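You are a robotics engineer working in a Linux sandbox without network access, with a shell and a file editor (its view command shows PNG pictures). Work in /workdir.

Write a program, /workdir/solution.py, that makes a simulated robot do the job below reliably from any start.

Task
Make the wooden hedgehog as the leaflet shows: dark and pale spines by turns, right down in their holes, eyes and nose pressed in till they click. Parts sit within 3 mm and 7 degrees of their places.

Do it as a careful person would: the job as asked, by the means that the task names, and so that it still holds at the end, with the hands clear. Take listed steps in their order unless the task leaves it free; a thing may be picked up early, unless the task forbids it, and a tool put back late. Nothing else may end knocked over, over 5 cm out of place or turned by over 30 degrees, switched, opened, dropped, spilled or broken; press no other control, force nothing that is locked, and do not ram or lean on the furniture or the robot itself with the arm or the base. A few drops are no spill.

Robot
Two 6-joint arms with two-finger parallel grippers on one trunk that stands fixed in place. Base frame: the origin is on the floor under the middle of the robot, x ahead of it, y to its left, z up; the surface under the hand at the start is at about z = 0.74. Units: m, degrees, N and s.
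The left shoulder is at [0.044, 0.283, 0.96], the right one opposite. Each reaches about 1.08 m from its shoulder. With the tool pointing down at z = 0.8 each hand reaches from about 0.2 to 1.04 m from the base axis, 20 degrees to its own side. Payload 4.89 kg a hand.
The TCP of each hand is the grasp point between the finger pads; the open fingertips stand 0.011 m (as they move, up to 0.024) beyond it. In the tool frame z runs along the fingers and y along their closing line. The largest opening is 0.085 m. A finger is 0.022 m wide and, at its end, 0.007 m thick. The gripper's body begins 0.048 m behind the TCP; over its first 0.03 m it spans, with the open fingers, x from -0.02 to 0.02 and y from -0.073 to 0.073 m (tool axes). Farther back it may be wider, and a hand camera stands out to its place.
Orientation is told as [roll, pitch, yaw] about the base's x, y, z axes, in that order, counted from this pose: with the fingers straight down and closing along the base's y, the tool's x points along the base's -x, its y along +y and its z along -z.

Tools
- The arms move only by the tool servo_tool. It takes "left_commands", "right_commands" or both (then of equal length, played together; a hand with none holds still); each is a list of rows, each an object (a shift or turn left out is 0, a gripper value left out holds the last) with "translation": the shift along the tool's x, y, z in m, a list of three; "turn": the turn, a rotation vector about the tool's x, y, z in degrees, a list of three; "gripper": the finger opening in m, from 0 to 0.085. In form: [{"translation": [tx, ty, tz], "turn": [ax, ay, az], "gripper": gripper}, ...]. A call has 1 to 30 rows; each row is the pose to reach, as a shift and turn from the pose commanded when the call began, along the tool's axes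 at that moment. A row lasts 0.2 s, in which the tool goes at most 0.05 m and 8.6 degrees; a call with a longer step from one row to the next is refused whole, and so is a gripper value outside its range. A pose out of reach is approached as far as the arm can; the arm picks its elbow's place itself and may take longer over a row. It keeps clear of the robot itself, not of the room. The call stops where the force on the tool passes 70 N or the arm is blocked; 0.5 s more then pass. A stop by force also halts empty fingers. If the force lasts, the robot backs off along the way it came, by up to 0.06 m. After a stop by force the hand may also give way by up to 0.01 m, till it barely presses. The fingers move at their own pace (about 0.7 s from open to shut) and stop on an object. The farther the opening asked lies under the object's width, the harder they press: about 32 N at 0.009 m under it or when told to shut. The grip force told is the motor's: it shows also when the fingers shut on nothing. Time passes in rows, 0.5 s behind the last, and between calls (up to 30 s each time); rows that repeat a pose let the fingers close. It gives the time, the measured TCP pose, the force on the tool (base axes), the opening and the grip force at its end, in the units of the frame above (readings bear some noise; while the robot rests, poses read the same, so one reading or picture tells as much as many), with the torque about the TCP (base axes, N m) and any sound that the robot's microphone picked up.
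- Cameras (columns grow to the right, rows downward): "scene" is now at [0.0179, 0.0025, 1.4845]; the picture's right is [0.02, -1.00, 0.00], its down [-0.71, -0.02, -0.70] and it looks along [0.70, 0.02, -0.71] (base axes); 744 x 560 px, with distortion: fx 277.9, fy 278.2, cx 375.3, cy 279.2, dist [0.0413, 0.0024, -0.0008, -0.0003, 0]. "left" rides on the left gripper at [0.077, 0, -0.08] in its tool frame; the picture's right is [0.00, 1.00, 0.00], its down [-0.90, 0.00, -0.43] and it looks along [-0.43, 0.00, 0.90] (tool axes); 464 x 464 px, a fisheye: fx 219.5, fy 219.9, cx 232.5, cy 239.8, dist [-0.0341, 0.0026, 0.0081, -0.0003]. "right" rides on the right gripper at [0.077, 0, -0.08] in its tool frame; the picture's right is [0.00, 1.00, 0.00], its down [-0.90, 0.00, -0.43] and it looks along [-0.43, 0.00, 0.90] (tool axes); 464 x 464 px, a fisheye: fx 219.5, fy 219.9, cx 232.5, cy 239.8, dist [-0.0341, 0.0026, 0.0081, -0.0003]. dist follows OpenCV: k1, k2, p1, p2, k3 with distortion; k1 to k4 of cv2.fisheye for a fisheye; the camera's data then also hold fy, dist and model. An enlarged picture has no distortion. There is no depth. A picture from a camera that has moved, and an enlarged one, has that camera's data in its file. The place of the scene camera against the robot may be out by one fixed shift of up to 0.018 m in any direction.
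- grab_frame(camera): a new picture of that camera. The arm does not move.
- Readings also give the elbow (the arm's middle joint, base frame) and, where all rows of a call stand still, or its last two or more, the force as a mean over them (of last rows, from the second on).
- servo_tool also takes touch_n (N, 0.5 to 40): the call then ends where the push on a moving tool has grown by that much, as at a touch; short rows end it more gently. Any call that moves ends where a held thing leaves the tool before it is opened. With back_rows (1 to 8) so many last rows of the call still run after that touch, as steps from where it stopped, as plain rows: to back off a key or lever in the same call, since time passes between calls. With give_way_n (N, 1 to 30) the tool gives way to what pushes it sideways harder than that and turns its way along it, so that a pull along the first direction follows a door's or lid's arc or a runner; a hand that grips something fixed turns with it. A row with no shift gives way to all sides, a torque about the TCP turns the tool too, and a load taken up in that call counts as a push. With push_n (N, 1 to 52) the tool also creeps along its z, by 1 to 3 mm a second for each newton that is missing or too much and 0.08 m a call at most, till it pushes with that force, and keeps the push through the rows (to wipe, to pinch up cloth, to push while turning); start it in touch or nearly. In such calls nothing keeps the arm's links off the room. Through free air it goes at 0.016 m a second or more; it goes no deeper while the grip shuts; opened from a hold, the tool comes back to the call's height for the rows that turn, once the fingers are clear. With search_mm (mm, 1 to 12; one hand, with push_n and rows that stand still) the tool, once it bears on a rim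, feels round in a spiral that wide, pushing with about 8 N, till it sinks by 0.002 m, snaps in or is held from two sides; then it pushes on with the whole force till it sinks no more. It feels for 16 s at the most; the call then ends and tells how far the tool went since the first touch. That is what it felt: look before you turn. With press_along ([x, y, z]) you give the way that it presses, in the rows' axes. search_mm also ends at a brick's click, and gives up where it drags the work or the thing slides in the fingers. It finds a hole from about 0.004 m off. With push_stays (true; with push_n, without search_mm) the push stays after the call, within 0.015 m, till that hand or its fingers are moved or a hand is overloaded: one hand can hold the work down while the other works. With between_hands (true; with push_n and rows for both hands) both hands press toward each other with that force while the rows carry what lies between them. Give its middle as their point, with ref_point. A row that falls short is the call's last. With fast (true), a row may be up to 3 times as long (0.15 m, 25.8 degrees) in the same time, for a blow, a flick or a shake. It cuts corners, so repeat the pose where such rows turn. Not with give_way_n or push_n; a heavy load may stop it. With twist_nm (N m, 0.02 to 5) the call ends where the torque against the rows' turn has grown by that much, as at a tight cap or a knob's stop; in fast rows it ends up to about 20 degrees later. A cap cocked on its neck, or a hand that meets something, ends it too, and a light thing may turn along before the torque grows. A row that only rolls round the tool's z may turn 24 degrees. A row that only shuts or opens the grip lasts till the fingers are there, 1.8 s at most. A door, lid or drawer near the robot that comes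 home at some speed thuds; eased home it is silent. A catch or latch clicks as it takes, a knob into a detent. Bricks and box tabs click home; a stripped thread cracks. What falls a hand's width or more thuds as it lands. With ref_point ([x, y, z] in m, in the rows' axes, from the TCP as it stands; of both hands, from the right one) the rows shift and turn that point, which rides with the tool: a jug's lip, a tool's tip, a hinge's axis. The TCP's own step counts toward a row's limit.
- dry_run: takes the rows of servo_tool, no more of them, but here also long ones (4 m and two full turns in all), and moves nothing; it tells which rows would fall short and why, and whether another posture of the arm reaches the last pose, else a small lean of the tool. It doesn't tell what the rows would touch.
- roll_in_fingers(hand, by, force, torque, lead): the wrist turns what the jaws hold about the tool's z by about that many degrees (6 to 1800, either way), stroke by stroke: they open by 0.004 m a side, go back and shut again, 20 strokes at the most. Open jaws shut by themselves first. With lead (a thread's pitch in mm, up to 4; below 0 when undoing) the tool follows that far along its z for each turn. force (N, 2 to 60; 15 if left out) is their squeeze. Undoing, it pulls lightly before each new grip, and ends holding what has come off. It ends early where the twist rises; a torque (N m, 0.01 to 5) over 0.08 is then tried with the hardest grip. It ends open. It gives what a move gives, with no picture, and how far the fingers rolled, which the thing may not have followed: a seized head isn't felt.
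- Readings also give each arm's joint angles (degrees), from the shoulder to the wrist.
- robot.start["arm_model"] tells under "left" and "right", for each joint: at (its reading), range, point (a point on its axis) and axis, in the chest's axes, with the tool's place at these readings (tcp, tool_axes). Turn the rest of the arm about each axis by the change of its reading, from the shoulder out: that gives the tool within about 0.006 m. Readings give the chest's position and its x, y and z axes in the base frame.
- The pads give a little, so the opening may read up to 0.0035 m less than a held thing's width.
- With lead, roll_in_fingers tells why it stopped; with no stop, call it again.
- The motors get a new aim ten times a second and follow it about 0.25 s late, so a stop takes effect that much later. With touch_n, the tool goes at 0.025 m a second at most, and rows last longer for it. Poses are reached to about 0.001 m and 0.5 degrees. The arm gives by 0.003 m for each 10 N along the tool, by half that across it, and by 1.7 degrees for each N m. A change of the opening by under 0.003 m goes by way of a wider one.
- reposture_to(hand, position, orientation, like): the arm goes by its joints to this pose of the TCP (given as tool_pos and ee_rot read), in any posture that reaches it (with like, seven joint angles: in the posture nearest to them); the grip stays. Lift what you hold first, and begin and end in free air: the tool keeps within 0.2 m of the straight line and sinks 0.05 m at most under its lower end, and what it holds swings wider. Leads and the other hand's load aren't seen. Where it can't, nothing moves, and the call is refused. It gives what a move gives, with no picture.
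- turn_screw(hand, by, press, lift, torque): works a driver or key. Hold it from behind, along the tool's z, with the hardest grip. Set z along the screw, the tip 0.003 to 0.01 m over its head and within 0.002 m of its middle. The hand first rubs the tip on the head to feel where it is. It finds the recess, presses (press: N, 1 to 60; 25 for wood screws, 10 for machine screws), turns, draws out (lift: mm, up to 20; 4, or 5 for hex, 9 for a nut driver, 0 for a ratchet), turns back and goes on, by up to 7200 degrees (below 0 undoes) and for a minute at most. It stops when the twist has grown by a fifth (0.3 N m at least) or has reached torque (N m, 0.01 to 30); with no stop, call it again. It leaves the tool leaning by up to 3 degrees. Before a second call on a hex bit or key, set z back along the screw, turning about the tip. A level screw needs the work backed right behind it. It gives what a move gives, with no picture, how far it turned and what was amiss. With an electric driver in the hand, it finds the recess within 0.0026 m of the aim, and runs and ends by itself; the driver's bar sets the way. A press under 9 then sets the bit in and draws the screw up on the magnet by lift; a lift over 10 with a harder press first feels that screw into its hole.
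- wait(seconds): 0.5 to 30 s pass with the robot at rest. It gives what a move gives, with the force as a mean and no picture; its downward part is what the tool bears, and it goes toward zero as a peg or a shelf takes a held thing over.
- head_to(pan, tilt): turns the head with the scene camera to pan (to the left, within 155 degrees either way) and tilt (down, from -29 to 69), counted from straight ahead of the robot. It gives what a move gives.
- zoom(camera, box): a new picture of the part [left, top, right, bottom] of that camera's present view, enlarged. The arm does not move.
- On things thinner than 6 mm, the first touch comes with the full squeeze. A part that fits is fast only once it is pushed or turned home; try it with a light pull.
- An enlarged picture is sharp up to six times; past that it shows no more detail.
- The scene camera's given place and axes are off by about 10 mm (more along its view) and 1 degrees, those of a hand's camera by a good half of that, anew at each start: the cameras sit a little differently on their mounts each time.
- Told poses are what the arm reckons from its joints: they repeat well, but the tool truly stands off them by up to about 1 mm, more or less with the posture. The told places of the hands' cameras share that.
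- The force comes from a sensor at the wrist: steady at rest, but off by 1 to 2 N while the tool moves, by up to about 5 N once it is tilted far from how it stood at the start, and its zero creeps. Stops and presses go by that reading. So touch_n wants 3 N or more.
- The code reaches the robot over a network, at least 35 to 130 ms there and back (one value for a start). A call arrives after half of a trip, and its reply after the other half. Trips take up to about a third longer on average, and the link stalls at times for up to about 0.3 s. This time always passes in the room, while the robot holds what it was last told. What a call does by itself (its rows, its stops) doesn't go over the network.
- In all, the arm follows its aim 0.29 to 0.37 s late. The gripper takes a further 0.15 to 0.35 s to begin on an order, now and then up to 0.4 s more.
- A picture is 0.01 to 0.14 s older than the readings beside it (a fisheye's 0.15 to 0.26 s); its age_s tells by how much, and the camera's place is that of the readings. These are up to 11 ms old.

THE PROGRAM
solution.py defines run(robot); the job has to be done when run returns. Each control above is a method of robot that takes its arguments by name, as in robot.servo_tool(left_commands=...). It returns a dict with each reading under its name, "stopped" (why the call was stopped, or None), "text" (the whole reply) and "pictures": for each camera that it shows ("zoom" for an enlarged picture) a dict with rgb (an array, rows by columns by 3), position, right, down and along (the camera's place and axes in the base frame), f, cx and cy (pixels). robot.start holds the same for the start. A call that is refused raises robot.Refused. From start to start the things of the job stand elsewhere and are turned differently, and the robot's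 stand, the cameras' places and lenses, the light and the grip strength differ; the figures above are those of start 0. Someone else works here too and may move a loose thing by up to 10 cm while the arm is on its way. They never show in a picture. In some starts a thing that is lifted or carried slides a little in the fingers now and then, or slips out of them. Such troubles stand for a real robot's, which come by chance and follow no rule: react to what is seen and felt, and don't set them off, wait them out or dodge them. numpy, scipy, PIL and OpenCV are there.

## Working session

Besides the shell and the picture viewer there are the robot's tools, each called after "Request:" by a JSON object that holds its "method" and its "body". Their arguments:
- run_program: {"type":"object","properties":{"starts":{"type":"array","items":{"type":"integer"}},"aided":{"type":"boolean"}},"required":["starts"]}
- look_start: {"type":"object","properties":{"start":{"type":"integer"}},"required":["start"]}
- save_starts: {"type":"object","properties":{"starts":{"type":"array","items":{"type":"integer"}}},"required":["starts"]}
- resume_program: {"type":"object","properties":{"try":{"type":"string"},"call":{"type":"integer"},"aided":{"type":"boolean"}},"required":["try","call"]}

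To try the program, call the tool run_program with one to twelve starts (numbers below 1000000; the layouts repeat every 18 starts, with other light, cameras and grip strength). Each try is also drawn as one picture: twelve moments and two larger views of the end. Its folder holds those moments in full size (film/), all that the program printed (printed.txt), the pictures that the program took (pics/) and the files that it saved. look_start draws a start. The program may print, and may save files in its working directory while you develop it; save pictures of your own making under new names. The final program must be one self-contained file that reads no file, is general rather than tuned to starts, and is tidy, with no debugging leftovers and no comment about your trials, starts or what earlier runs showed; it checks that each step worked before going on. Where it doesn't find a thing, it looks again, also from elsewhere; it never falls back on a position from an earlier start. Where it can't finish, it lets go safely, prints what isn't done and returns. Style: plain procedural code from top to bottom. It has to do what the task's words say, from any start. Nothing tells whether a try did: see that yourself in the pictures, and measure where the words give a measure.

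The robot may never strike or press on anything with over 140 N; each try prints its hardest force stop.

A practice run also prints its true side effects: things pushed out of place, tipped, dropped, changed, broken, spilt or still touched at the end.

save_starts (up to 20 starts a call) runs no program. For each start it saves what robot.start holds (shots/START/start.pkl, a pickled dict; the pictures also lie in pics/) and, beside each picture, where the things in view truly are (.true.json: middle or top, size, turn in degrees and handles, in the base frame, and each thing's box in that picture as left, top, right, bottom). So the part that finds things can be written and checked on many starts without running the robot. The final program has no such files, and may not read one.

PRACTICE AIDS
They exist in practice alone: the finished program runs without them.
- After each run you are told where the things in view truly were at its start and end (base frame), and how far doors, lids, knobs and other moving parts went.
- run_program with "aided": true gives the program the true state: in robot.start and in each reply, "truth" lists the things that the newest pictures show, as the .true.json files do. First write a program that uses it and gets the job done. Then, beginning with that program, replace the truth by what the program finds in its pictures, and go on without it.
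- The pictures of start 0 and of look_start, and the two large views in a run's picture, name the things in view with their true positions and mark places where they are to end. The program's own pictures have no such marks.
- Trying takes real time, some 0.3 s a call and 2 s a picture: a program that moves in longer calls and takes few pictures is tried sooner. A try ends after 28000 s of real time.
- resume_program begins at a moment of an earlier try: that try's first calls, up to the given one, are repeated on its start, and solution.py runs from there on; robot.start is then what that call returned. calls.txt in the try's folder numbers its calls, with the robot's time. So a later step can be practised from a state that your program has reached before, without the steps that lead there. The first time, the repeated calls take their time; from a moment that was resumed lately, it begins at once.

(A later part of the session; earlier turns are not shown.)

```bash
cd /workdir && cat src/3_plan.py src/4_move.py
```

```text
# ---------------------------------------------------------------- choosing grasps
# A grasp is a part's place in the tool's axes.

def grip_span(grasp):
    """From where to where a part takes up the closing line between the pads."""
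    x, y, _, radius = part_balls(grasp).T
    between = abs(x) < max(12, abs(x).min() + 1)
    return (y - radius)[between].min(), (y + radius)[between].max()


def grip_width(grasp):
    return np.ptp(grip_span(grasp))


def pick_opening(grasp):
    return min(grip_width(grasp) + PICK_GAP, WIDE_OPEN)


def release_opening(grasp):
    return min(grip_width(grasp) + RELEASE_GAP, WIDE_OPEN)


def make_grasp(kind, lean, offset, bite, twist=0, along=0):
    """A grasp in which the part's foot leans toward the hand camera by `lean`, turned by `twist`.

    Its thickest place, or one `along` from it, is `offset` off the pads' middle and `bite` within their tips."""
    axis = turn(UP * twist) @ turn([0, lean, 0]) @ -UP
    grasp = part_around(kind, [offset, 0, 0] - axis * along, axis)
    grasp.foot += [0, -np.mean(grip_span(grasp)), fingertip_at(grip_width(grasp)) - bite]
    return grasp


def is_lying(part):
    return part.axis[2] < 0.7


def grasps_for(part, target):
    """Ways to hold a part on its way to a place, each with what speaks against it."""
    kind = part.kind
    if is_lying(target) and kind in SPINES:
        across = [(make_grasp(kind, lean, 0, 4.5, along=along), abs(along) / 10)
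                  for lean in (40, 60, 75, 90, -90, -105, -120, -140) for along in (0, -18, -30, 22, 44)]
        return across + [(make_grasp(kind, 90, offset, 4.5, twist), 8) for twist in (90, -90) for offset in (-7, 0, 7)]
    if is_lying(target):
        return [(make_grasp(kind, lean, offset, 4.5, twist), abs(twist) / 10 + abs(offset) / 5)
                for lean in (75, -75) for twist in (0, 25, -25, 90) for offset in (-7, 0, 7)]
    if is_lying(part):
        leans, alongs = ((35, 42, 50, 58), (0, 5.5)) if kind in SPINES else ((22, 28, 34, 40), (0,))
        return [(make_grasp(kind, lean, -7.5, 3.5, along=along), along / 4) for lean in leans for along in alongs]
    offsets, bites = ((-5, 0, 5), (2.5, 0)) if kind in SPINES else ((-6, 0, 6), (4, 3))
    return [(make_grasp(kind, lean, offset, bite), abs(lean - 5) / 20 + abs(offset) / 10 + (bite < bites[0]))
            for lean in (0, 10, 20, 30) for offset in offsets for bite in bites]


def frame_of(axis):
    level = unit(np.cross(UP, axis)) if abs(axis[2]) < 0.999 else np.array([0.0, 1.0, 0.0])
    return np.c_[axis, unit(np.cross(np.cross(axis, level), axis)), unit(np.cross(axis, level))]


def poses_round(grasp, place):
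    """Tool poses, all round the part's axis, that bring a part held like this to that place."""
    axes = turn(np.arange(0, 360, 5)[:, None] * place.axis) @ frame_of(place.axis) @ frame_of(grasp.axis).T
    return place.foot - axes @ grasp.foot, axes


def way_out(place):
    """Standing parts are drawn out along their axis, lying ones are lifted."""
    return UP if is_lying(place) else place.axis


def best_pose(hand, grasp, place, opening, things):
    """The best of those poses, with its merit; a merit below zero means that none will do."""
    tcp, axes = poses_round(grasp, place)
    out = way_out(place)
    spare = np.minimum(spare_reach(hand, tcp, axes), spare_reach(hand, tcp + CLEAR_RISE[place.kind] * out, axes))
    tilt = angle_between(axes[:, :, 2], -UP)
    usable = (spare > 6) & (tilt < 58)
    if is_lying(place):
        usable &= abs(axes[:, 2, 1]) < 0.2
    if not usable.any():
        return SimpleNamespace(merit=-100.0)
    tcp, axes, spare, tilt = tcp[usable], axes[usable], spare[usable], tilt[usable]
    room = np.minimum(clearance(tcp, axes, opening, things), clearance(tcp + 18 * out, axes, opening, things))
    comfort = (np.minimum(spare, 40) / 20 - tilt / 40
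               - (abs(wrist_yaw(hand, axes) + 20 * SIDE[hand]) / 100) ** 2)
    merit = np.where(room > 0.5, 16 + comfort - 10 * np.exp(-np.maximum(room - 0.5, 0) / 2), room - 1)
    best = merit.argmax()
    return SimpleNamespace(tcp=tcp[best], axes=axes[best], merit=merit[best])


def choose_plan(parts, targets, moving=None):
    """The best part, place, hand, grasp and picking pose for bringing one of the parts to one of the places.

    `moving` is a part that will be out of the way by then."""
    plans = []
    for part, target, hand in product(parts, targets, HANDS):
        things = obstacles(moving or part)
        for grasp, drawback in grasps_for(part, target):
            pick = best_pose(hand, grasp, part, pick_opening(grasp), things)
            put = best_pose(hand, grasp, target, release_opening(grasp), things) if pick.merit > 0 else pick
            if put.merit > 0:
                merit = put.merit + pick.merit - drawback + 0.7 * (hand == hand_for(part.foot))
                plans.append(SimpleNamespace(part=part, target=target, hand=hand, grasp=grasp,
                                             axes=pick.axes, put=put, merit=merit))
    return max(plans, key=lambda plan: plan.merit, default=None)


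def free_spots():
    """A few spots on the mat with much room around them, where the hands reach well."""
    middle = np.mean(list(world.racks.values()), axis=0)[:3] - [100, 0, 0]
    spots = middle + grid(np.arange(-120, 130, 20), np.arange(-360, 370, 20), [0])
    room = np.minimum(length(spots[:, None, :2] - obstacles()[:, :2]).min(1), room_on_mat(spots) + 5)
    merit = np.minimum(room, 65) - length(spots - middle) / 25
    chosen = []
    for _ in range(3):
        chosen.append(spots[merit.argmax()])
        merit[length(spots - chosen[-1]) < 120] = -999
    return chosen


def standing_places(kind):
    """Places for a part to stand: a spine in an empty slot of its rack, a bead on a free spot."""
    feet = placed(world.racks[kind], RACK_SLOTS) if kind in SPINES else free_spots()
    return [make_part(kind, foot, UP) for foot in feet if all(length(foot - part.foot) > 10 for part in world.parts)]


def resting_places(kind):
    """Places for a part to lie, a little over the free spots."""
    return [lying_part(kind, spot + UP * REST_GAP, heading) for spot in free_spots() for heading in ring(UP, 8)]


def plan_detour(part, entry):
    """A plan that stands a part up somewhere, or else lays it down, so that it can go on from there."""
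    targets = [entry]
    for places in (standing_places(part.kind), resting_places(part.kind)):
        onward = filter(None, (choose_plan([place], targets, moving=part) for place in places))
        stopovers = [plan.part for plan in sorted(onward, key=lambda plan: -plan.merit)[:4]]
        for stopover in stopovers:
            plan = choose_plan([part], [stopover])
            if plan:
                return plan
        targets += stopovers[:2]
    return None


def plan_toward(entry):
    """The next move toward filling a hole; parts that lie astray are used up first."""
    stock = [part for part in world.parts if part.kind == entry.kind]
    standing = [part for part in stock if not is_lying(part)]
    groups = [[part] for part in stock if is_lying(part)] + [standing[:2], standing[2:]]
    for parts in filter(None, groups):
        plan = choose_plan(parts, [entry]) or plan_detour(parts[0], entry)
        if plan:
            return plan
    return None


def entry_place(step):
    """Where a part is let go: a spine right down in its hole, a bead with its stem begun."""
    part = seated_part(step, world.body)
    if part.kind not in SPINES:
        part.foot += UP * (HOLE_DEPTH[part.kind] - BEAD_ENTRY)
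    return part


# ---------------------------------------------------------------- moving

def tool_pose(hand):
    tcp = np.array(world.reading[hand + "_tool_pos"]) * 1000 - world.origin[hand]
    axes = Rotation.from_euler("xyz", world.reading[hand + "_ee_rot"], degrees=True).as_matrix()
    return tcp, axes @ FINGERS_DOWN


def opening_of(hand):
    return world.reading[hand + "_grip_width"] * 1000


def force_on(hand):
    return np.array(world.reading[hand + "_ft_force"])


def servo(hand, rows, **options):
    """Plays rows, and tells why they were stopped, if they were."""
    world.reading = world.robot.servo_tool(**{hand + "_commands": rows}, **options)
    heard = [line for line in world.reading["text"].splitlines() if line.startswith("heard")]
    world.clicks += any("snap" in line or "click" in line for line in heard)
    return world.reading["stopped"]


def set_fingers(hand, opening):
    servo(hand, [{"gripper": opening / 1000}])


def poses_between(hand, start, end, step):
    """Evenly spaced poses up to the end; the wrist rolls the way that its range allows."""
    yaws = [wrist_yaw(hand, axes) for _, axes in (start, end)]
    tilts = [turn_vector(swing(-UP, axes[:, 2])) for _, axes in (start, end)]
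    angle = abs(yaws[1] - yaws[0]) + length(tilts[1] - tilts[0])
    count = int(max(length(end[0] - start[0]) / step, angle / 8)) + 1
    return [(start[0] + (end[0] - start[0]) * share,
             turn(tilts[0] + (tilts[1] - tilts[0]) * share) @ tool_axes(yaws[0] + (yaws[1] - yaws[0]) * share))
            for share in np.arange(1, count + 1) / count]


def aimed_pose(hand):
    """The pose that the arm was last told: rows count from it, not from where the tool is."""
    return world.aim[hand].tcp - world.origin[hand], world.aim[hand].axes


def note_aim(hand, tcp, axes, doubt):
    """Notes the arm's aim, drawn toward the measured pose as far as it is in doubt (0 to 1)."""
    place, true_axes = tool_pose(hand)
    aim = world.aim[hand]
    aim.tcp = tcp + (place - tcp) * doubt + world.origin[hand]
    aim.axes = turn(turn_vector(true_axes @ axes.T) * doubt) @ axes
    if doubt:
        aim.doubt = max(doubt / (1 + doubt), 0.1)


def move(hand, stops, step=40.0, opening=None, touch=None):
    """Goes through poses (tcp, axes), and tells why it was stopped, if it was."""
    path = [aimed_pose(hand)]
    for stop in stops:
        path += poses_between(hand, path[-1], stop, step)
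    path = path[1:] + ([] if touch else path[-1:])
    options = {"touch_n": touch} if touch else {}
    fingers = {} if opening is None else {"gripper": opening / 1000}
    while path:
        tcp, axes = aimed_pose(hand)
        leg, path = path[:30], path[30:]
        stopped = servo(hand, [{"translation": ((place - tcp) @ axes / 1000).tolist(),
                                "turn": turn_vector(axes.T @ aim).tolist(), **fingers} for place, aim in leg], **options)
        if not stopped and length(tool_pose(hand)[0] - leg[-1][0]) > (15 if touch else 3):
            stopped = "the arm fell short"
        note_aim(hand, *leg[-1], 1 if stopped else 0 if touch else world.aim[hand].doubt)
        if stopped:
            return stopped
    return None


def shift(hand, by, **options):
    tcp, axes = aimed_pose(hand)
    return move(hand, [(tcp + by, axes)], **options)


def in_room(grasp, tcp, axes):
    """The place of a part that is held like this by a tool at that pose."""
    return make_part(grasp.kind, tcp + axes @ grasp.foot, axes @ grasp.axis)


def in_tool(part, tcp, axes):
    return make_part(part.kind, (part.foot - tcp) @ axes, part.axis @ axes)


def room_along(hand, start, end, opening, things):
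    """The least distance that the hand and its load keep from the things on a straight way."""
    tcp, axes = map(np.array, zip(start, *poses_between(hand, start, end, 12.0)))
    room = clearance(tcp, axes, opening, things).min()
    if world.held[hand]:
        load = part_balls(world.held[hand])[:8:2]
        places = (tcp[:, None] + load[:, :3] @ axes.transpose(0, 2, 1)).reshape(-1, 1, 3)
        room = min(room, (length(places - things[:, :3]) - things[:, 3]).min(initial=99) - 7)
    return room


def go_over(hand, tcp, axes, opening=None):
    """Goes to a pose over whatever is in the way."""
    here, here_axes = aimed_pose(hand)
    things = obstacles()
    widest = max(opening_of(hand), opening or 0)
    for height in np.arange(min(here[2], tcp[2], 250), 270, 15):
        way = [(np.r_[here[:2], max(here[2], height)], here_axes), (np.r_[tcp[:2], max(tcp[2], height)], axes)]
        if room_along(hand, *way, widest, things) > 12:
            break
    return move(hand, way + [(tcp, axes)], opening=opening)


def parking_pose(hand):
    return PARKING * [1, SIDE[hand], 1], FINGERS_DOWN


def watching_pose(hand):
    """A pose well beside the body, with the hand's camera turned to it."""
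    return world.body[:3] + WATCH_POST * [1, SIDE[hand], 1], tool_axes(WATCH_YAW * SIDE[hand], WATCH_PITCH)


def is_at(hand, pose):
    return length(tool_pose(hand)[0] - pose[0]) < 30


def wait_at(hand, pose):
    if not is_at(hand, pose):
        go_over(hand, *pose, opening=WIDE_OPEN)


def travel(hand, tcp, axes, opening=None):
    """Goes to a pose, after the other hand has made way: to watch if there is room, else to park."""
    other = OTHER[hand]
    pose = parking_pose(other)
    if len(world.calibrated) == 2:
        post, post_axes = watching_pose(other)
        watcher = balls(post - np.arange(30, 400, 50)[:, None] * post_axes[:, 2], 65)
        if SIDE[other] * (post - tcp)[1] > 150 and clearance(tcp[None], axes[None], WIDE_OPEN, watcher, 999)[0] > 20:
            pose = post, post_axes
    wait_at(other, pose)
    return go_over(hand, tcp, axes, opening)
```

```bash
cd /workdir && cat src/5_see.py src/6a_find.py
```

```text
# ---------------------------------------------------------------- pictures

def read_mount(hand):
    """Where the hand's camera is said to sit on the tool."""
    lens = world.robot.start["pictures"][hand]
    tcp, axes = tool_pose(hand)
    place = (np.array(lens["position"]) * 1000 - world.origin[hand] - tcp) @ axes
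    return SimpleNamespace(lens=lens, place=place, axes=axes.T @ np.c_[lens["right"], lens["down"], lens["along"]],
                           error=np.zeros(6), mat_colour=np.log([118, 144, 126]))


def camera_of(view, nudge=0.0):
    """The true place and axes of the camera that took a view."""
    error = world.camera[view.hand].error + view.nudge + nudge
    return view.place - world.origin[view.hand] + view.axes @ error[:3], view.axes @ turn(error[3:])


def project(view, points, nudge=0.0):
    place, axes = camera_of(view, nudge)
    local = (points - place) @ axes
    return view.centre + view.f * local[..., :2] / np.maximum(local[..., 2:], 1.0)


def ray_through(view, pixels):
    place, axes = camera_of(view)
    return place, unit((pixels - view.centre) / view.f @ axes[:, :2].T + axes[:, 2])


def on_plane(view, pixels, height):
    place, direction = ray_through(view, pixels)
    return place + direction * ((height - place[2]) / direction[..., 2])[..., None]


def pixels_per_mm(view, point):
    place, axes = camera_of(view)
    return view.f / ((point - place) @ axes[:, 2])


def look_up(image, pixels, outside=0):
    column, row = np.moveaxis(np.rint(pixels).astype(int), -1, 0)
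    inside = (column >= 0) & (row >= 0) & (column < image.shape[1]) & (row < image.shape[0])
    return np.where(inside, image[row * inside, column * inside], outside)


def paint(view, image, cloud, value):
    """Fills the part of a picture that a convex cloud of points takes up."""
    cv2.fillConvexPoly(image, cv2.convexHull(np.rint(project(view, cloud)).astype(np.int32)), value)


def blot_out(view, hand):
    """Marks where a hand's fingers and palm hide the view."""
    tcp, axes = tool_pose(hand)
    half = opening_of(hand) / 2
    paint(view, view.clear, tcp + grid(*PALM) @ axes.T, 0)
    for (x, y, z), side in product(gripper_boxes(2 * half)[:7], (-1, 1)):
        paint(view, view.clear, tcp + grid(x, [side * (half - 0.8), side * (y[1] + 1)], z) @ axes.T, 0)


def make_view(hand, picture, target):
    """A picture with its camera, its colours told against the mat's, and where the fingers hide it."""
    view = SimpleNamespace(hand=hand, target=target, nudge=np.zeros(6), f=picture["f"],
                           centre=np.array([picture["cx"], picture["cy"]]),
                           place=np.array(picture["position"]) * 1000,
                           axes=np.c_[picture["right"], picture["down"], picture["along"]],
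                           rgb=cv2.GaussianBlur(picture["rgb"].astype(np.float32), (0, 0), 0.8))
    colours = np.log(view.rgb + 8)
    greenish = (colours @ [-1, 2, -1] > 0.25) & (colours @ [0, 1, -1] > 0)
    if greenish.mean() > 0.1:
        world.camera[hand].mat_colour = np.median(colours[greenish], axis=0)
    red, green, blue = (colours - world.camera[hand].mat_colour).astype(np.float32).transpose(2, 0, 1).copy()
    view.warmth, view.yellow, view.light = red - green, green - blue, green
    view.clear = np.zeros(green.shape, np.uint8)
    view.clear[2:-2, 2:-2] = 1
    blot_out(view, hand)
    return view


def take_view(hand, centre, radius):
    """An enlarged picture of what lies within a radius of a point."""
    camera = world.camera[hand]
    tcp, axes = tool_pose(hand)
    sight = centre - tcp - axes @ camera.place
    local = (sight + radius * ring(unit(sight), 16)) @ axes @ camera.axes - camera.error[:3]
    angle = np.radians(angle_between(local, UP))[:, None]
    angle = angle * np.polyval([*camera.lens["dist"][::-1], 1], angle ** 2)
    rim = [camera.lens["cx"], camera.lens["cy"]] + camera.lens["f"] * angle * unit(local[:, :2])
    size = camera.lens["rgb"].shape[0]
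    half = int(np.clip(np.ptp(rim, axis=0).max() / 2, 39, 0.4 * size))
    column, row = (int(v) for v in np.clip((rim.min(0) + rim.max(0)) / 2, half, size - half))
    reply = world.robot.zoom(camera=hand, box=[column - half, row - half, column + half, row + half])
    return make_view(hand, reply["pictures"]["zoom"], centre)


def sight_line(bearing):
    return np.array([-np.sin(np.radians(bearing)), 0, np.cos(np.radians(bearing))])


def look_at(hand, point, radius, distance, yaw=0.0, pitch=0.0, bearing=15.0, opening=WIDE_OPEN):
    """Brings the camera to see a point `bearing` off the fingers' direction, and takes a view."""
    sight = sight_line(bearing)
    outward = unit(np.cross(point - ARM_ROOT * [1, SIDE[hand], 1], UP))
    for lean in range(0, 50, 5):
        axes = turn(outward * lean) @ tool_axes(yaw, pitch)
        tcp = point - axes @ (sight * distance + world.camera[hand].place)
        while clearance(tcp[None], axes[None], WIDE_OPEN, obstacles())[0] < 15:
            tcp = tcp - axes @ sight * 15
        if spare_reach(hand, tcp, axes) > 15:
            break
    travel(hand, tcp, axes, opening=None if world.held[hand] else opening)
    return take_view(hand, point, radius)


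# ---------------------------------------------------------------- fitting shapes to pictures
# A shape is a list of convex pieces. Each is a cloud of points, with the change of colour
# that is expected outward across its outline (None for any change).

FROM_WOOD_TO_MAT = np.array([-2.0, 2.0, 0.0])
OUT_OF_A_HOLE = np.array([1.0, 0.0, 0.0])
OFF_A_BEAD = np.array([0.0, 1.0, 0.0])


def contour(pixels, cloud, spacing):
    """Points of a convex cloud along its outline in a picture, and the outline's normals there."""
    order = cv2.convexHull(pixels.astype(np.float32), returnPoints=False)[:, 0]
    following = np.roll(order, -1)
    sides = pixels[following] - pixels[order]
    run = np.r_[0, np.cumsum(length(sides))]
    stations = np.linspace(0, run[-1], int(np.clip(run[-1] / spacing, 20, 160)), endpoint=False)
    side = np.searchsorted(run, stations, "right") - 1
    share = ((stations - run[side]) / length(sides)[side])[:, None]
    points = cloud[order[side]] * (1 - share) + cloud[following[side]] * share
    return points, unit(sides[side])[:, ::-1] * [1, -1]


def hidden(place, points, blockers):
    """Which points lie behind one of these balls, seen from a place."""
    towards = blockers[:, :3] - place
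    along = unit(points - place) @ towards.T
    near = length(towards) ** 2 - along ** 2 < (blockers[:, 3] + 1) ** 2
    return (near & (along < length(points - place)[:, None] + 3)).any(1)


def edge_strength(view, pixels, normals, change, offsets):
    """From 0 to 1, how clearly an edge crosses each normal at each offset."""
    places = pixels[:, None] + normals[:, None] * offsets[:, None]
    beside = (normals[:, ::-1] * [1.5, -1.5])[:, None]
    colours = sum(cv2.remap(view.rgb, (places + k * beside).astype(np.float32), None, cv2.INTER_CUBIC,
                            borderMode=cv2.BORDER_REPLICATE) for k in (-1, 0, 1)) / 3
    level = gaussian_filter1d(colours.mean(2), 8, axis=1)[..., None] + 25
    slope = np.gradient(colours, offsets, axis=1) / level
    if change is None:
        slope = length(slope * 2 - slope.mean(2, keepdims=True) * 1.5)
    else:
        slope = np.maximum(slope @ change, 0)
    peak = np.zeros(slope.shape, bool)
    peak[:, 1:-1] = (slope[:, 1:-1] > slope[:, :-2]) & (slope[:, 1:-1] >= slope[:, 2:])
    return peak * np.clip((slope - 0.008) / (slope + 0.02), 0, 1)


def best_amounts(strength, offsets, rates, drift):
    """How much of each way to move lays most outline points on edges.

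    A point moves by rates @ amounts; drift is what has been used of each way already."""
    chance = np.random.default_rng(0)
    count, ways = rates.shape
    amounts = np.zeros(ways)
    width = offsets[-1] / 2
    while width > 0.7:
        blur = np.exp(-0.5 * ((offsets[:, None] - offsets) / max(width / 4, 0.8)) ** 2).astype(np.float32)
        reward = np.pad(np.sqrt(strength ** 2 @ blur ** 2), ((0, 0), (1, 1)))
        spread = np.linalg.inv(np.eye(ways) + rates.T @ rates / (count * width ** 2))
        trials = amounts + chance.multivariate_normal(np.zeros(ways), spread, 1200) * np.linspace(0, 1.3, 1200)[:, None] ** 0.4
        columns = np.clip(np.rint((trials @ rates.T - offsets[0]) / (offsets[1] - offsets[0])) + 1, 0, len(offsets) + 1)
        scores = reward[np.arange(count), columns.astype(int)].sum(1) - 0.5 * length(trials + drift) ** 2
        amounts = trials[scores.argmax()]
        width *= 0.6
    for width in (1.5, 1.2, 1.0, 0.8, 0.8, 0.8):
        pull = strength * np.exp(-0.5 * ((offsets - (rates @ amounts)[:, None]) / width) ** 2)
        weight = pull.sum(1) / (pull.sum(1) + 0.2)
        aims = pull @ offsets / (pull.sum(1) + 1e-9)
        amounts = np.linalg.solve(rates.T * weight @ rates + 2 * np.eye(ways), rates.T @ (weight * aims) - 2 * drift)
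    on_edge = (strength * (abs(offsets - (rates @ amounts)[:, None]) < 1.5)).max(1)
    return amounts, np.minimum(on_edge / 0.4, 1)


def moved(points, pivot, motion):
    return pivot + motion[:3] + (points - pivot) @ turn(motion[3:6]).T


def fit_shape(views, shape, pivot, ways, reaches, blockers, solid=False):
    """Moves a shape till its outline lies on the views' edges.

    Each row of `ways` is a likely motion: a shift, a turn about the pivot and a nudge of the camera.
    Gives the motion, and for each piece how well the points of its visible outline lie on edges."""
    amounts = np.zeros(len(ways))
    for reach in reaches:
        reach = max(4, round(reach * max(pixels_per_mm(view, pivot) for view in views)))
        offsets = np.arange(-reach, reach + 0.1, 0.5)
        motion = amounts @ ways
        strengths, rates, owners = [], [], []
        for view in views:
            flat = [project(view, moved(cloud, pivot, motion), motion[6:]) for cloud, _ in shape]
            for index, (cloud, change) in enumerate(shape):
                points, normals = contour(flat[index], cloud, 4)
                pixels, *others = (project(view, moved(points, pivot, m), m[6:]) for m in [motion, *(motion + ways / 50)])
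                seen = (look_up(view.clear, pixels) > 0) & ~hidden(camera_of(view)[0], moved(points, pivot, motion), blockers)
                if solid:
                    hull = cv2.convexHull(flat[1 - index].astype(np.float32))
                    seen &= [cv2.pointPolygonTest(hull, tuple(pixel), True) < -1 for pixel in pixels]
                strengths.append(edge_strength(view, pixels, normals, change, offsets)[seen])
                rates.append(50 * np.sum((others - pixels) * normals, axis=2).T[seen])
                owners += [index] * seen.sum()
        if len(owners) < 10:
            return amounts @ ways, [np.zeros(0)] * len(shape)
        step, on_edge = best_amounts(np.concatenate(strengths), offsets, np.concatenate(rates), amounts)
        amounts = amounts + step
    return amounts @ ways, [on_edge[np.equal(owners, index)] for index in range(len(shape))]


def share_on_edges(pieces):
    points = np.concatenate(pieces)
    return points.sum() / (len(points) + 3)


def ways_to_move(shifts=(), turns=(), camera=()):
    return np.array([np.r_[v, np.zeros(9)] for v in shifts] + [np.r_[0, 0, 0, v, np.zeros(6)] for v in turns]
                    + [np.r_[np.zeros(6), v] for v in camera])


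def globe(count):
    height = np.linspace(-1, 1, count)
    angle = np.arange(count) * np.pi * (3 - np.sqrt(5))
    return np.c_[np.sqrt(1 - height ** 2) * np.cos(angle), np.sqrt(1 - height ** 2) * np.sin(angle), height]


def body_cloud():
    cloud = np.concatenate([centre + globe(count) * half for (centre, half), count in zip(BODY_LUMPS, (5000, 1000))])
    return cloud[cloud[:, 2] > 0]


def rack_cloud():
    return grid((-1, 1), (-1, 1), (0, 1)) * [*RACK_HALF, RACK_HEIGHT]


def body_shape(body):
    shape = [(placed(body, body_cloud()), FROM_WOOD_TO_MAT)]
    for step, (kind, *_) in enumerate(STEPS):
        if step not in world.filled:
            rim, axis = hole_place(step, body)
            shape.append((rim + HOLE_RADIUS[kind] * ring(axis, 48), OUT_OF_A_HOLE))
    return shape


def part_shape(part):
    """The tenon or stem, and the head."""
    def turned(profile):
        return np.concatenate([part.foot + part.axis * station + radius * ring(part.axis, 36)
                               for station, radius in profile])
    if part.kind in SPINES:
        outline = SPINE_PROFILE - [0, EDGE_SHADE]
        return [(turned(outline[:3]), None), (turned(outline[3:]), None)]
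    return [(turned([(0, STEM_RADIUS - 0.5), (0.5, STEM_RADIUS), (10, STEM_RADIUS)]), None),
            (middle_of(part) + DARK_RADIUS[part.kind] * globe(1000), OFF_A_BEAD)]


def blockers_for(hand, skip_step=None, skip_part=None, load=True):
    """The parts that may hide something from a hand's camera, as balls."""
    parts = [seated_part(step, world.body) for step in world.filled if step != skip_step]
    parts += [part for part in world.parts if part is not skip_part]
    if load and world.held[hand]:
        parts.append(in_room(world.held[hand], *tool_pose(hand)))
    return np.concatenate([np.zeros((0, 4))] + [part_balls(part) for part in parts])


def fit_body(views, body, slack, height_slack=0.7, camera=()):
    """The body's pose near a guess, how well it fits (0 to 1), and the nudge that the camera wants."""
    pivot = placed(body, [10, 0, 40])
    ways = ways_to_move(np.diag([slack, slack, height_slack]), [UP * slack], camera)
    motion, pieces = fit_shape(views, body_shape(body), pivot, ways, (2 * slack, 1.2, 0.6), blockers_for(views[0].hand))
    return np.r_[moved(body[:3], pivot, motion), body[3] + motion[5]], share_on_edges(pieces), motion[6:]


def fit_part(views, part, ways, reach, blockers, pivot=None):
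    """A part's place near a guess, and how well its tenon and its head fit (0 to 1)."""
    pivot = middle_of(part) if pivot is None else pivot
    motion, pieces = fit_shape(views, part_shape(part), pivot, ways, (reach, reach / 2, 0.8), blockers, solid=True)
    found = make_part(part.kind, moved(part.foot, pivot, motion), turn(motion[3:6]) @ part.axis)
    return found, share_on_edges(pieces[:1]), share_on_edges(pieces[1:])


def fit_ball(views, bead, shifts, blockers):
    """A bead's place near a guess, told by its ball alone, and how well that fits (0 to 1)."""
    reaches = (2 * length(shifts).max(), 1.5, 0.8)
    motion, pieces = fit_shape(views, part_shape(bead)[1:], bead.foot, ways_to_move(shifts), reaches, blockers)
    return make_part(bead.kind, bead.foot + motion[:3], bead.axis), share_on_edges(pieces)


def search_on_mat(view, cloud, warmth, centre, span, yaws):
    """Where a wooden thing of this shape and warmth lies with mat all round it, and how well (0 to 1)."""
    wood = np.exp(-0.5 * ((view.warmth - warmth) / 0.17) ** 2)
    mat = np.clip((0.3 - view.warmth) / 0.2, 0, 1)
    inner, outer = (np.where(view.clear, image, 0.5) for image in (wood, 0.7 * mat + 0.3 * (1 - wood)))
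    best = (-1.0, None)
    for pitch in (9.0, 3.0, 1.0):
        steps = np.arange(-span, span + 0.1, pitch)
        shifts = grid(steps, steps, [0])[:, None]
        best = (-1.0, None)
        for yaw in yaws:
            points = placed(np.r_[centre[:2], 0, yaw], cloud)
            scale = pixels_per_mm(view, points.mean(0))
            points, normals = contour(project(view, points), points, 12 * scale)
            pixels = project(view, points + shifts)
            margin = normals * scale * (2 + pitch / 2)
            inside = (look_up(inner, pixels - margin, 0.4).mean(1)
                      + look_up(inner, (pixels + pixels.mean(1, keepdims=True)) / 2, 0.4).mean(1)) / 2
            scores = inside * look_up(outer, pixels + margin, 0.4).mean(1)
            if scores.max() > best[0]:
                best = (scores.max(), np.r_[centre[:2] + shifts[scores.argmax(), 0, :2], 0, yaw])
        centre, span, yaws = best[1], 4 * pitch / 3, best[1][3] + np.arange(-3, 4) * pitch / 2
    return best[1], best[0]


# ---------------------------------------------------------------- finding things

def wide_views(hand):
    """Views of the table from high up, from one place after another."""
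    for x, y in SURVEY_SPOTS:
        yield look_at(hand, np.array([x, y * SIDE[hand], 0]), 290, 400)


def view_middle(view):
    return on_plane(view, np.array(view.clear.shape) / 2, 0)


def search_body(view, centre, span):
    """The body's pose, if the view shows it anywhere within a span of that point."""
    rough, score = search_on_mat(view, body_cloud(), 0.7, centre, span, range(0, 360, 15))
    if score < 0.25:
        return None
    known = view.hand in world.calibrated
    sight = camera_of(view)[0] - placed(rough, [10, 0, 20])
    for height in (0,) if known else (0, -14, 14, -28, 28):
        body = rough + np.r_[sight * height / sight[2], 0]
        for _ in range(2):
            body, quality, _ = fit_body([view], body, 3, 0.5 if known else 6)
        if quality > 0.7:
            return body
    return None


def find_body(hand):
    """Looks for the body where it was, then all over the table; tells whether it was found."""
    wide = wide_views(hand)
    while True:
        if world.body is not None:
            view = look_at(hand, placed(world.body, [5, 0, 30]), 130, 300)
            body = search_body(view, world.body, 90)
            if body is not None:
                world.body = body
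                return True
        view = next(wide, None)
        if view is None:
            return False
        rough, score = search_on_mat(view, body_cloud(), 0.7, view_middle(view), 270, range(0, 360, 15))
        if score > 0.3:
            world.body = rough


def feel_crown(hand):
    """How much higher than thought the body's top is, by a touch of the shut fingers."""
    tcp = placed(world.body, CROWN) + UP * FINGERTIP
    axes = max((tool_axes(yaw) for yaw in (0, -45, 45)),
               key=lambda axes: min(clearance(tcp[None], axes[None], 0, surroundings())[0], 10))
    if spare_reach(hand, tcp + 15 * UP, axes) < 5 or travel(hand, tcp + 15 * UP, axes, opening=0):
        return 0.0
    free = force_on(hand)[2]
    for depth in (2, 3.5, 5):
        move(hand, [(tcp - depth * UP, axes)], step=2, touch=8)
        push = force_on(hand)[2] - free
        if push > 2:
            break
    excess = tool_pose(hand)[0][2] - tcp[2] + push * PAD_GIVE
    shift(hand, 25 * UP)
    return excess if push > 2 and abs(excess) < 3 else 0.0


def calibrate(hand):
    """Finds how the hand's camera truly sits, and the mat's height, from views of the body and a touch."""
    camera, views, seen = world.camera[hand], [], []

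    def misfit(unknown):
        rims = placed(unknown[:4], [rim for _, rim, _, _ in STEPS])
        gaps = [(project(view, rims, unknown[4:]) - pixels).ravel() for view, pixels in zip(views, seen)]
        return np.r_[np.concatenate(gaps), (camera.error + unknown[4:]) / [10, 10, 10, 1, 1, 1],
                     (world.origin[hand][2] + unknown[2] - TABLE_HEIGHT) / 4]

    def adopt(body, nudge):
        camera.error = camera.error + nudge
        world.origin[hand] = world.origin[hand] + UP * body[2]
        world.body = body * [1, 1, 0, 1]

    for distance, yaw, pitch, bearing in CALIBRATION_VIEWS:
        views.append(look_at(hand, placed(world.body, [5, 0, 45]), 100, distance, yaw * SIDE[hand], pitch, bearing))
        body = search_body(views[-1], world.body, 54)
        if body is None:
            return False
        seen.append(project(views[-1], placed(body, [rim for _, rim, _, _ in STEPS])))
        solved = least_squares(misfit, np.r_[body, np.zeros(6)])
        if solved.fun.std() > 2.5:
            return False
        adopt(solved.x[:4], solved.x[4:])
    slack = np.diag([3, 3, 3, 0.5, 0.5, 0.5])
    body, quality, nudge = fit_body(views, world.body, 1, 3, slack)
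    adopt(body, nudge)
    if quality > 0.7:
        world.origin[hand] = world.origin[hand] + UP * feel_crown(hand)
        body, quality, nudge = fit_body(views, world.body, 1, 0.01, slack)
        adopt(body, nudge)
    return quality > 0.7


def find_rack(hand, wide):
    """Notes the rack on a hand's side and the spines in it; tells whether there was one."""
    rough, score = search_on_mat(wide, rack_cloud(), 0.42, view_middle(wide), 150, (-12, 0, 12))
    if score < 0.4:
        return False
    view = look_at(hand, rough[:3] + UP * RACK_HEIGHT, 110, 280)
    ways = ways_to_move(np.diag([3, 3, 0.5]), [UP * 2])
    motion, pieces = fit_shape([view], [(placed(rough, rack_cloud()), FROM_WOOD_TO_MAT)], rough[:3], ways,
                               (6, 2, 1), blockers_for(hand))
    if share_on_edges(pieces) < 0.5:
        return False
    rack = rough + [motion[0], motion[1], 0, motion[5]]
    board = np.median(look_up(view.light, project(view, rack_balls(rack)[:, :3])))
    feet = placed(rack, RACK_SLOTS)
    stems = project(view, feet[:, None] + np.arange(25, 70, 3)[:, None] * UP)
    kind = "dark" if np.median(look_up(view.light, stems)) < board - 0.65 else "pale"
    world.racks[kind] = rack
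    world.parts += [make_part(kind, foot, UP) for foot in feet]
    return True


def disc(radius):
    return cv2.getStructuringElement(cv2.MORPH_ELLIPSE, (2 * round(radius) + 1,) * 2)


def map_table(views):
    """Notes the mat's bounds, and the leaflet and other things on it that must not be touched."""
    xs, ys = MAP_XS, MAP_YS
    cells = grid(xs, ys, [0]).reshape(len(xs), len(ys), 3)
    seen, mat, paper = np.zeros((3, len(xs), len(ys)), np.uint8)
    own = [placed(world.body, body_cloud())] + [placed(rack, rack_cloud()) for rack in world.racks.values()]
    own += [part_shape(part)[1][0] for part in world.parts]
    for view in views:
        clear = view.clear.copy()
        for cloud in own:
            paint(view, clear, cloud, 0)
        clear, warmth, light = (look_up(image, project(view, cells))
                                for image in (cv2.erode(clear, disc(3)), view.warmth, view.light))
        green = clear & (warmth < 0.11)
        seen |= clear
        mat |= green
        paper |= clear & ~green & (warmth < 0.33) & (light > np.median(light[green > 0]))
    mat = cv2.morphologyEx(mat, cv2.MORPH_OPEN, disc(1))
    world.mat_from = np.array([xs[mat.sum(1) > 25][0], ys[mat.sum(0) > 15][0]])
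    world.mat_to = np.array([xs[-1], ys[mat.sum(0) > 15][-1]])
    stuff = seen & ~mat & (room_on_mat(cells) > 6)
    stuff = cv2.morphologyEx(stuff, cv2.MORPH_OPEN, disc(3))
    paper = cv2.morphologyEx(cv2.morphologyEx(paper, cv2.MORPH_OPEN, disc(1)), cv2.MORPH_CLOSE, disc(14))
    inward = cv2.distanceTransform(1 - mat, cv2.DIST_L2, 3) * MAP_PITCH
    cells[..., 2] = np.where(cv2.dilate(paper, disc(4)), np.minimum(1.3 * inward, CLUTTER_HEIGHT), CLUTTER_HEIGHT)
    keep = stuff - cv2.erode(stuff, disc(1))
    keep[::3, ::3] = 1
    world.clutter = balls(cells[(keep & stuff & (inward < 80)) > 0], 4.0)
    world.foreign = stuff


def map_cell(points):
    return (points[..., 1::-1] - [MAP_YS[0], MAP_XS[0]]) / MAP_PITCH


def room_on_mat(points):
    """How far points lie within the mat's edges."""
    return np.minimum(points[..., :2] - world.mat_from, world.mat_to - points[..., :2]).min(-1)
```

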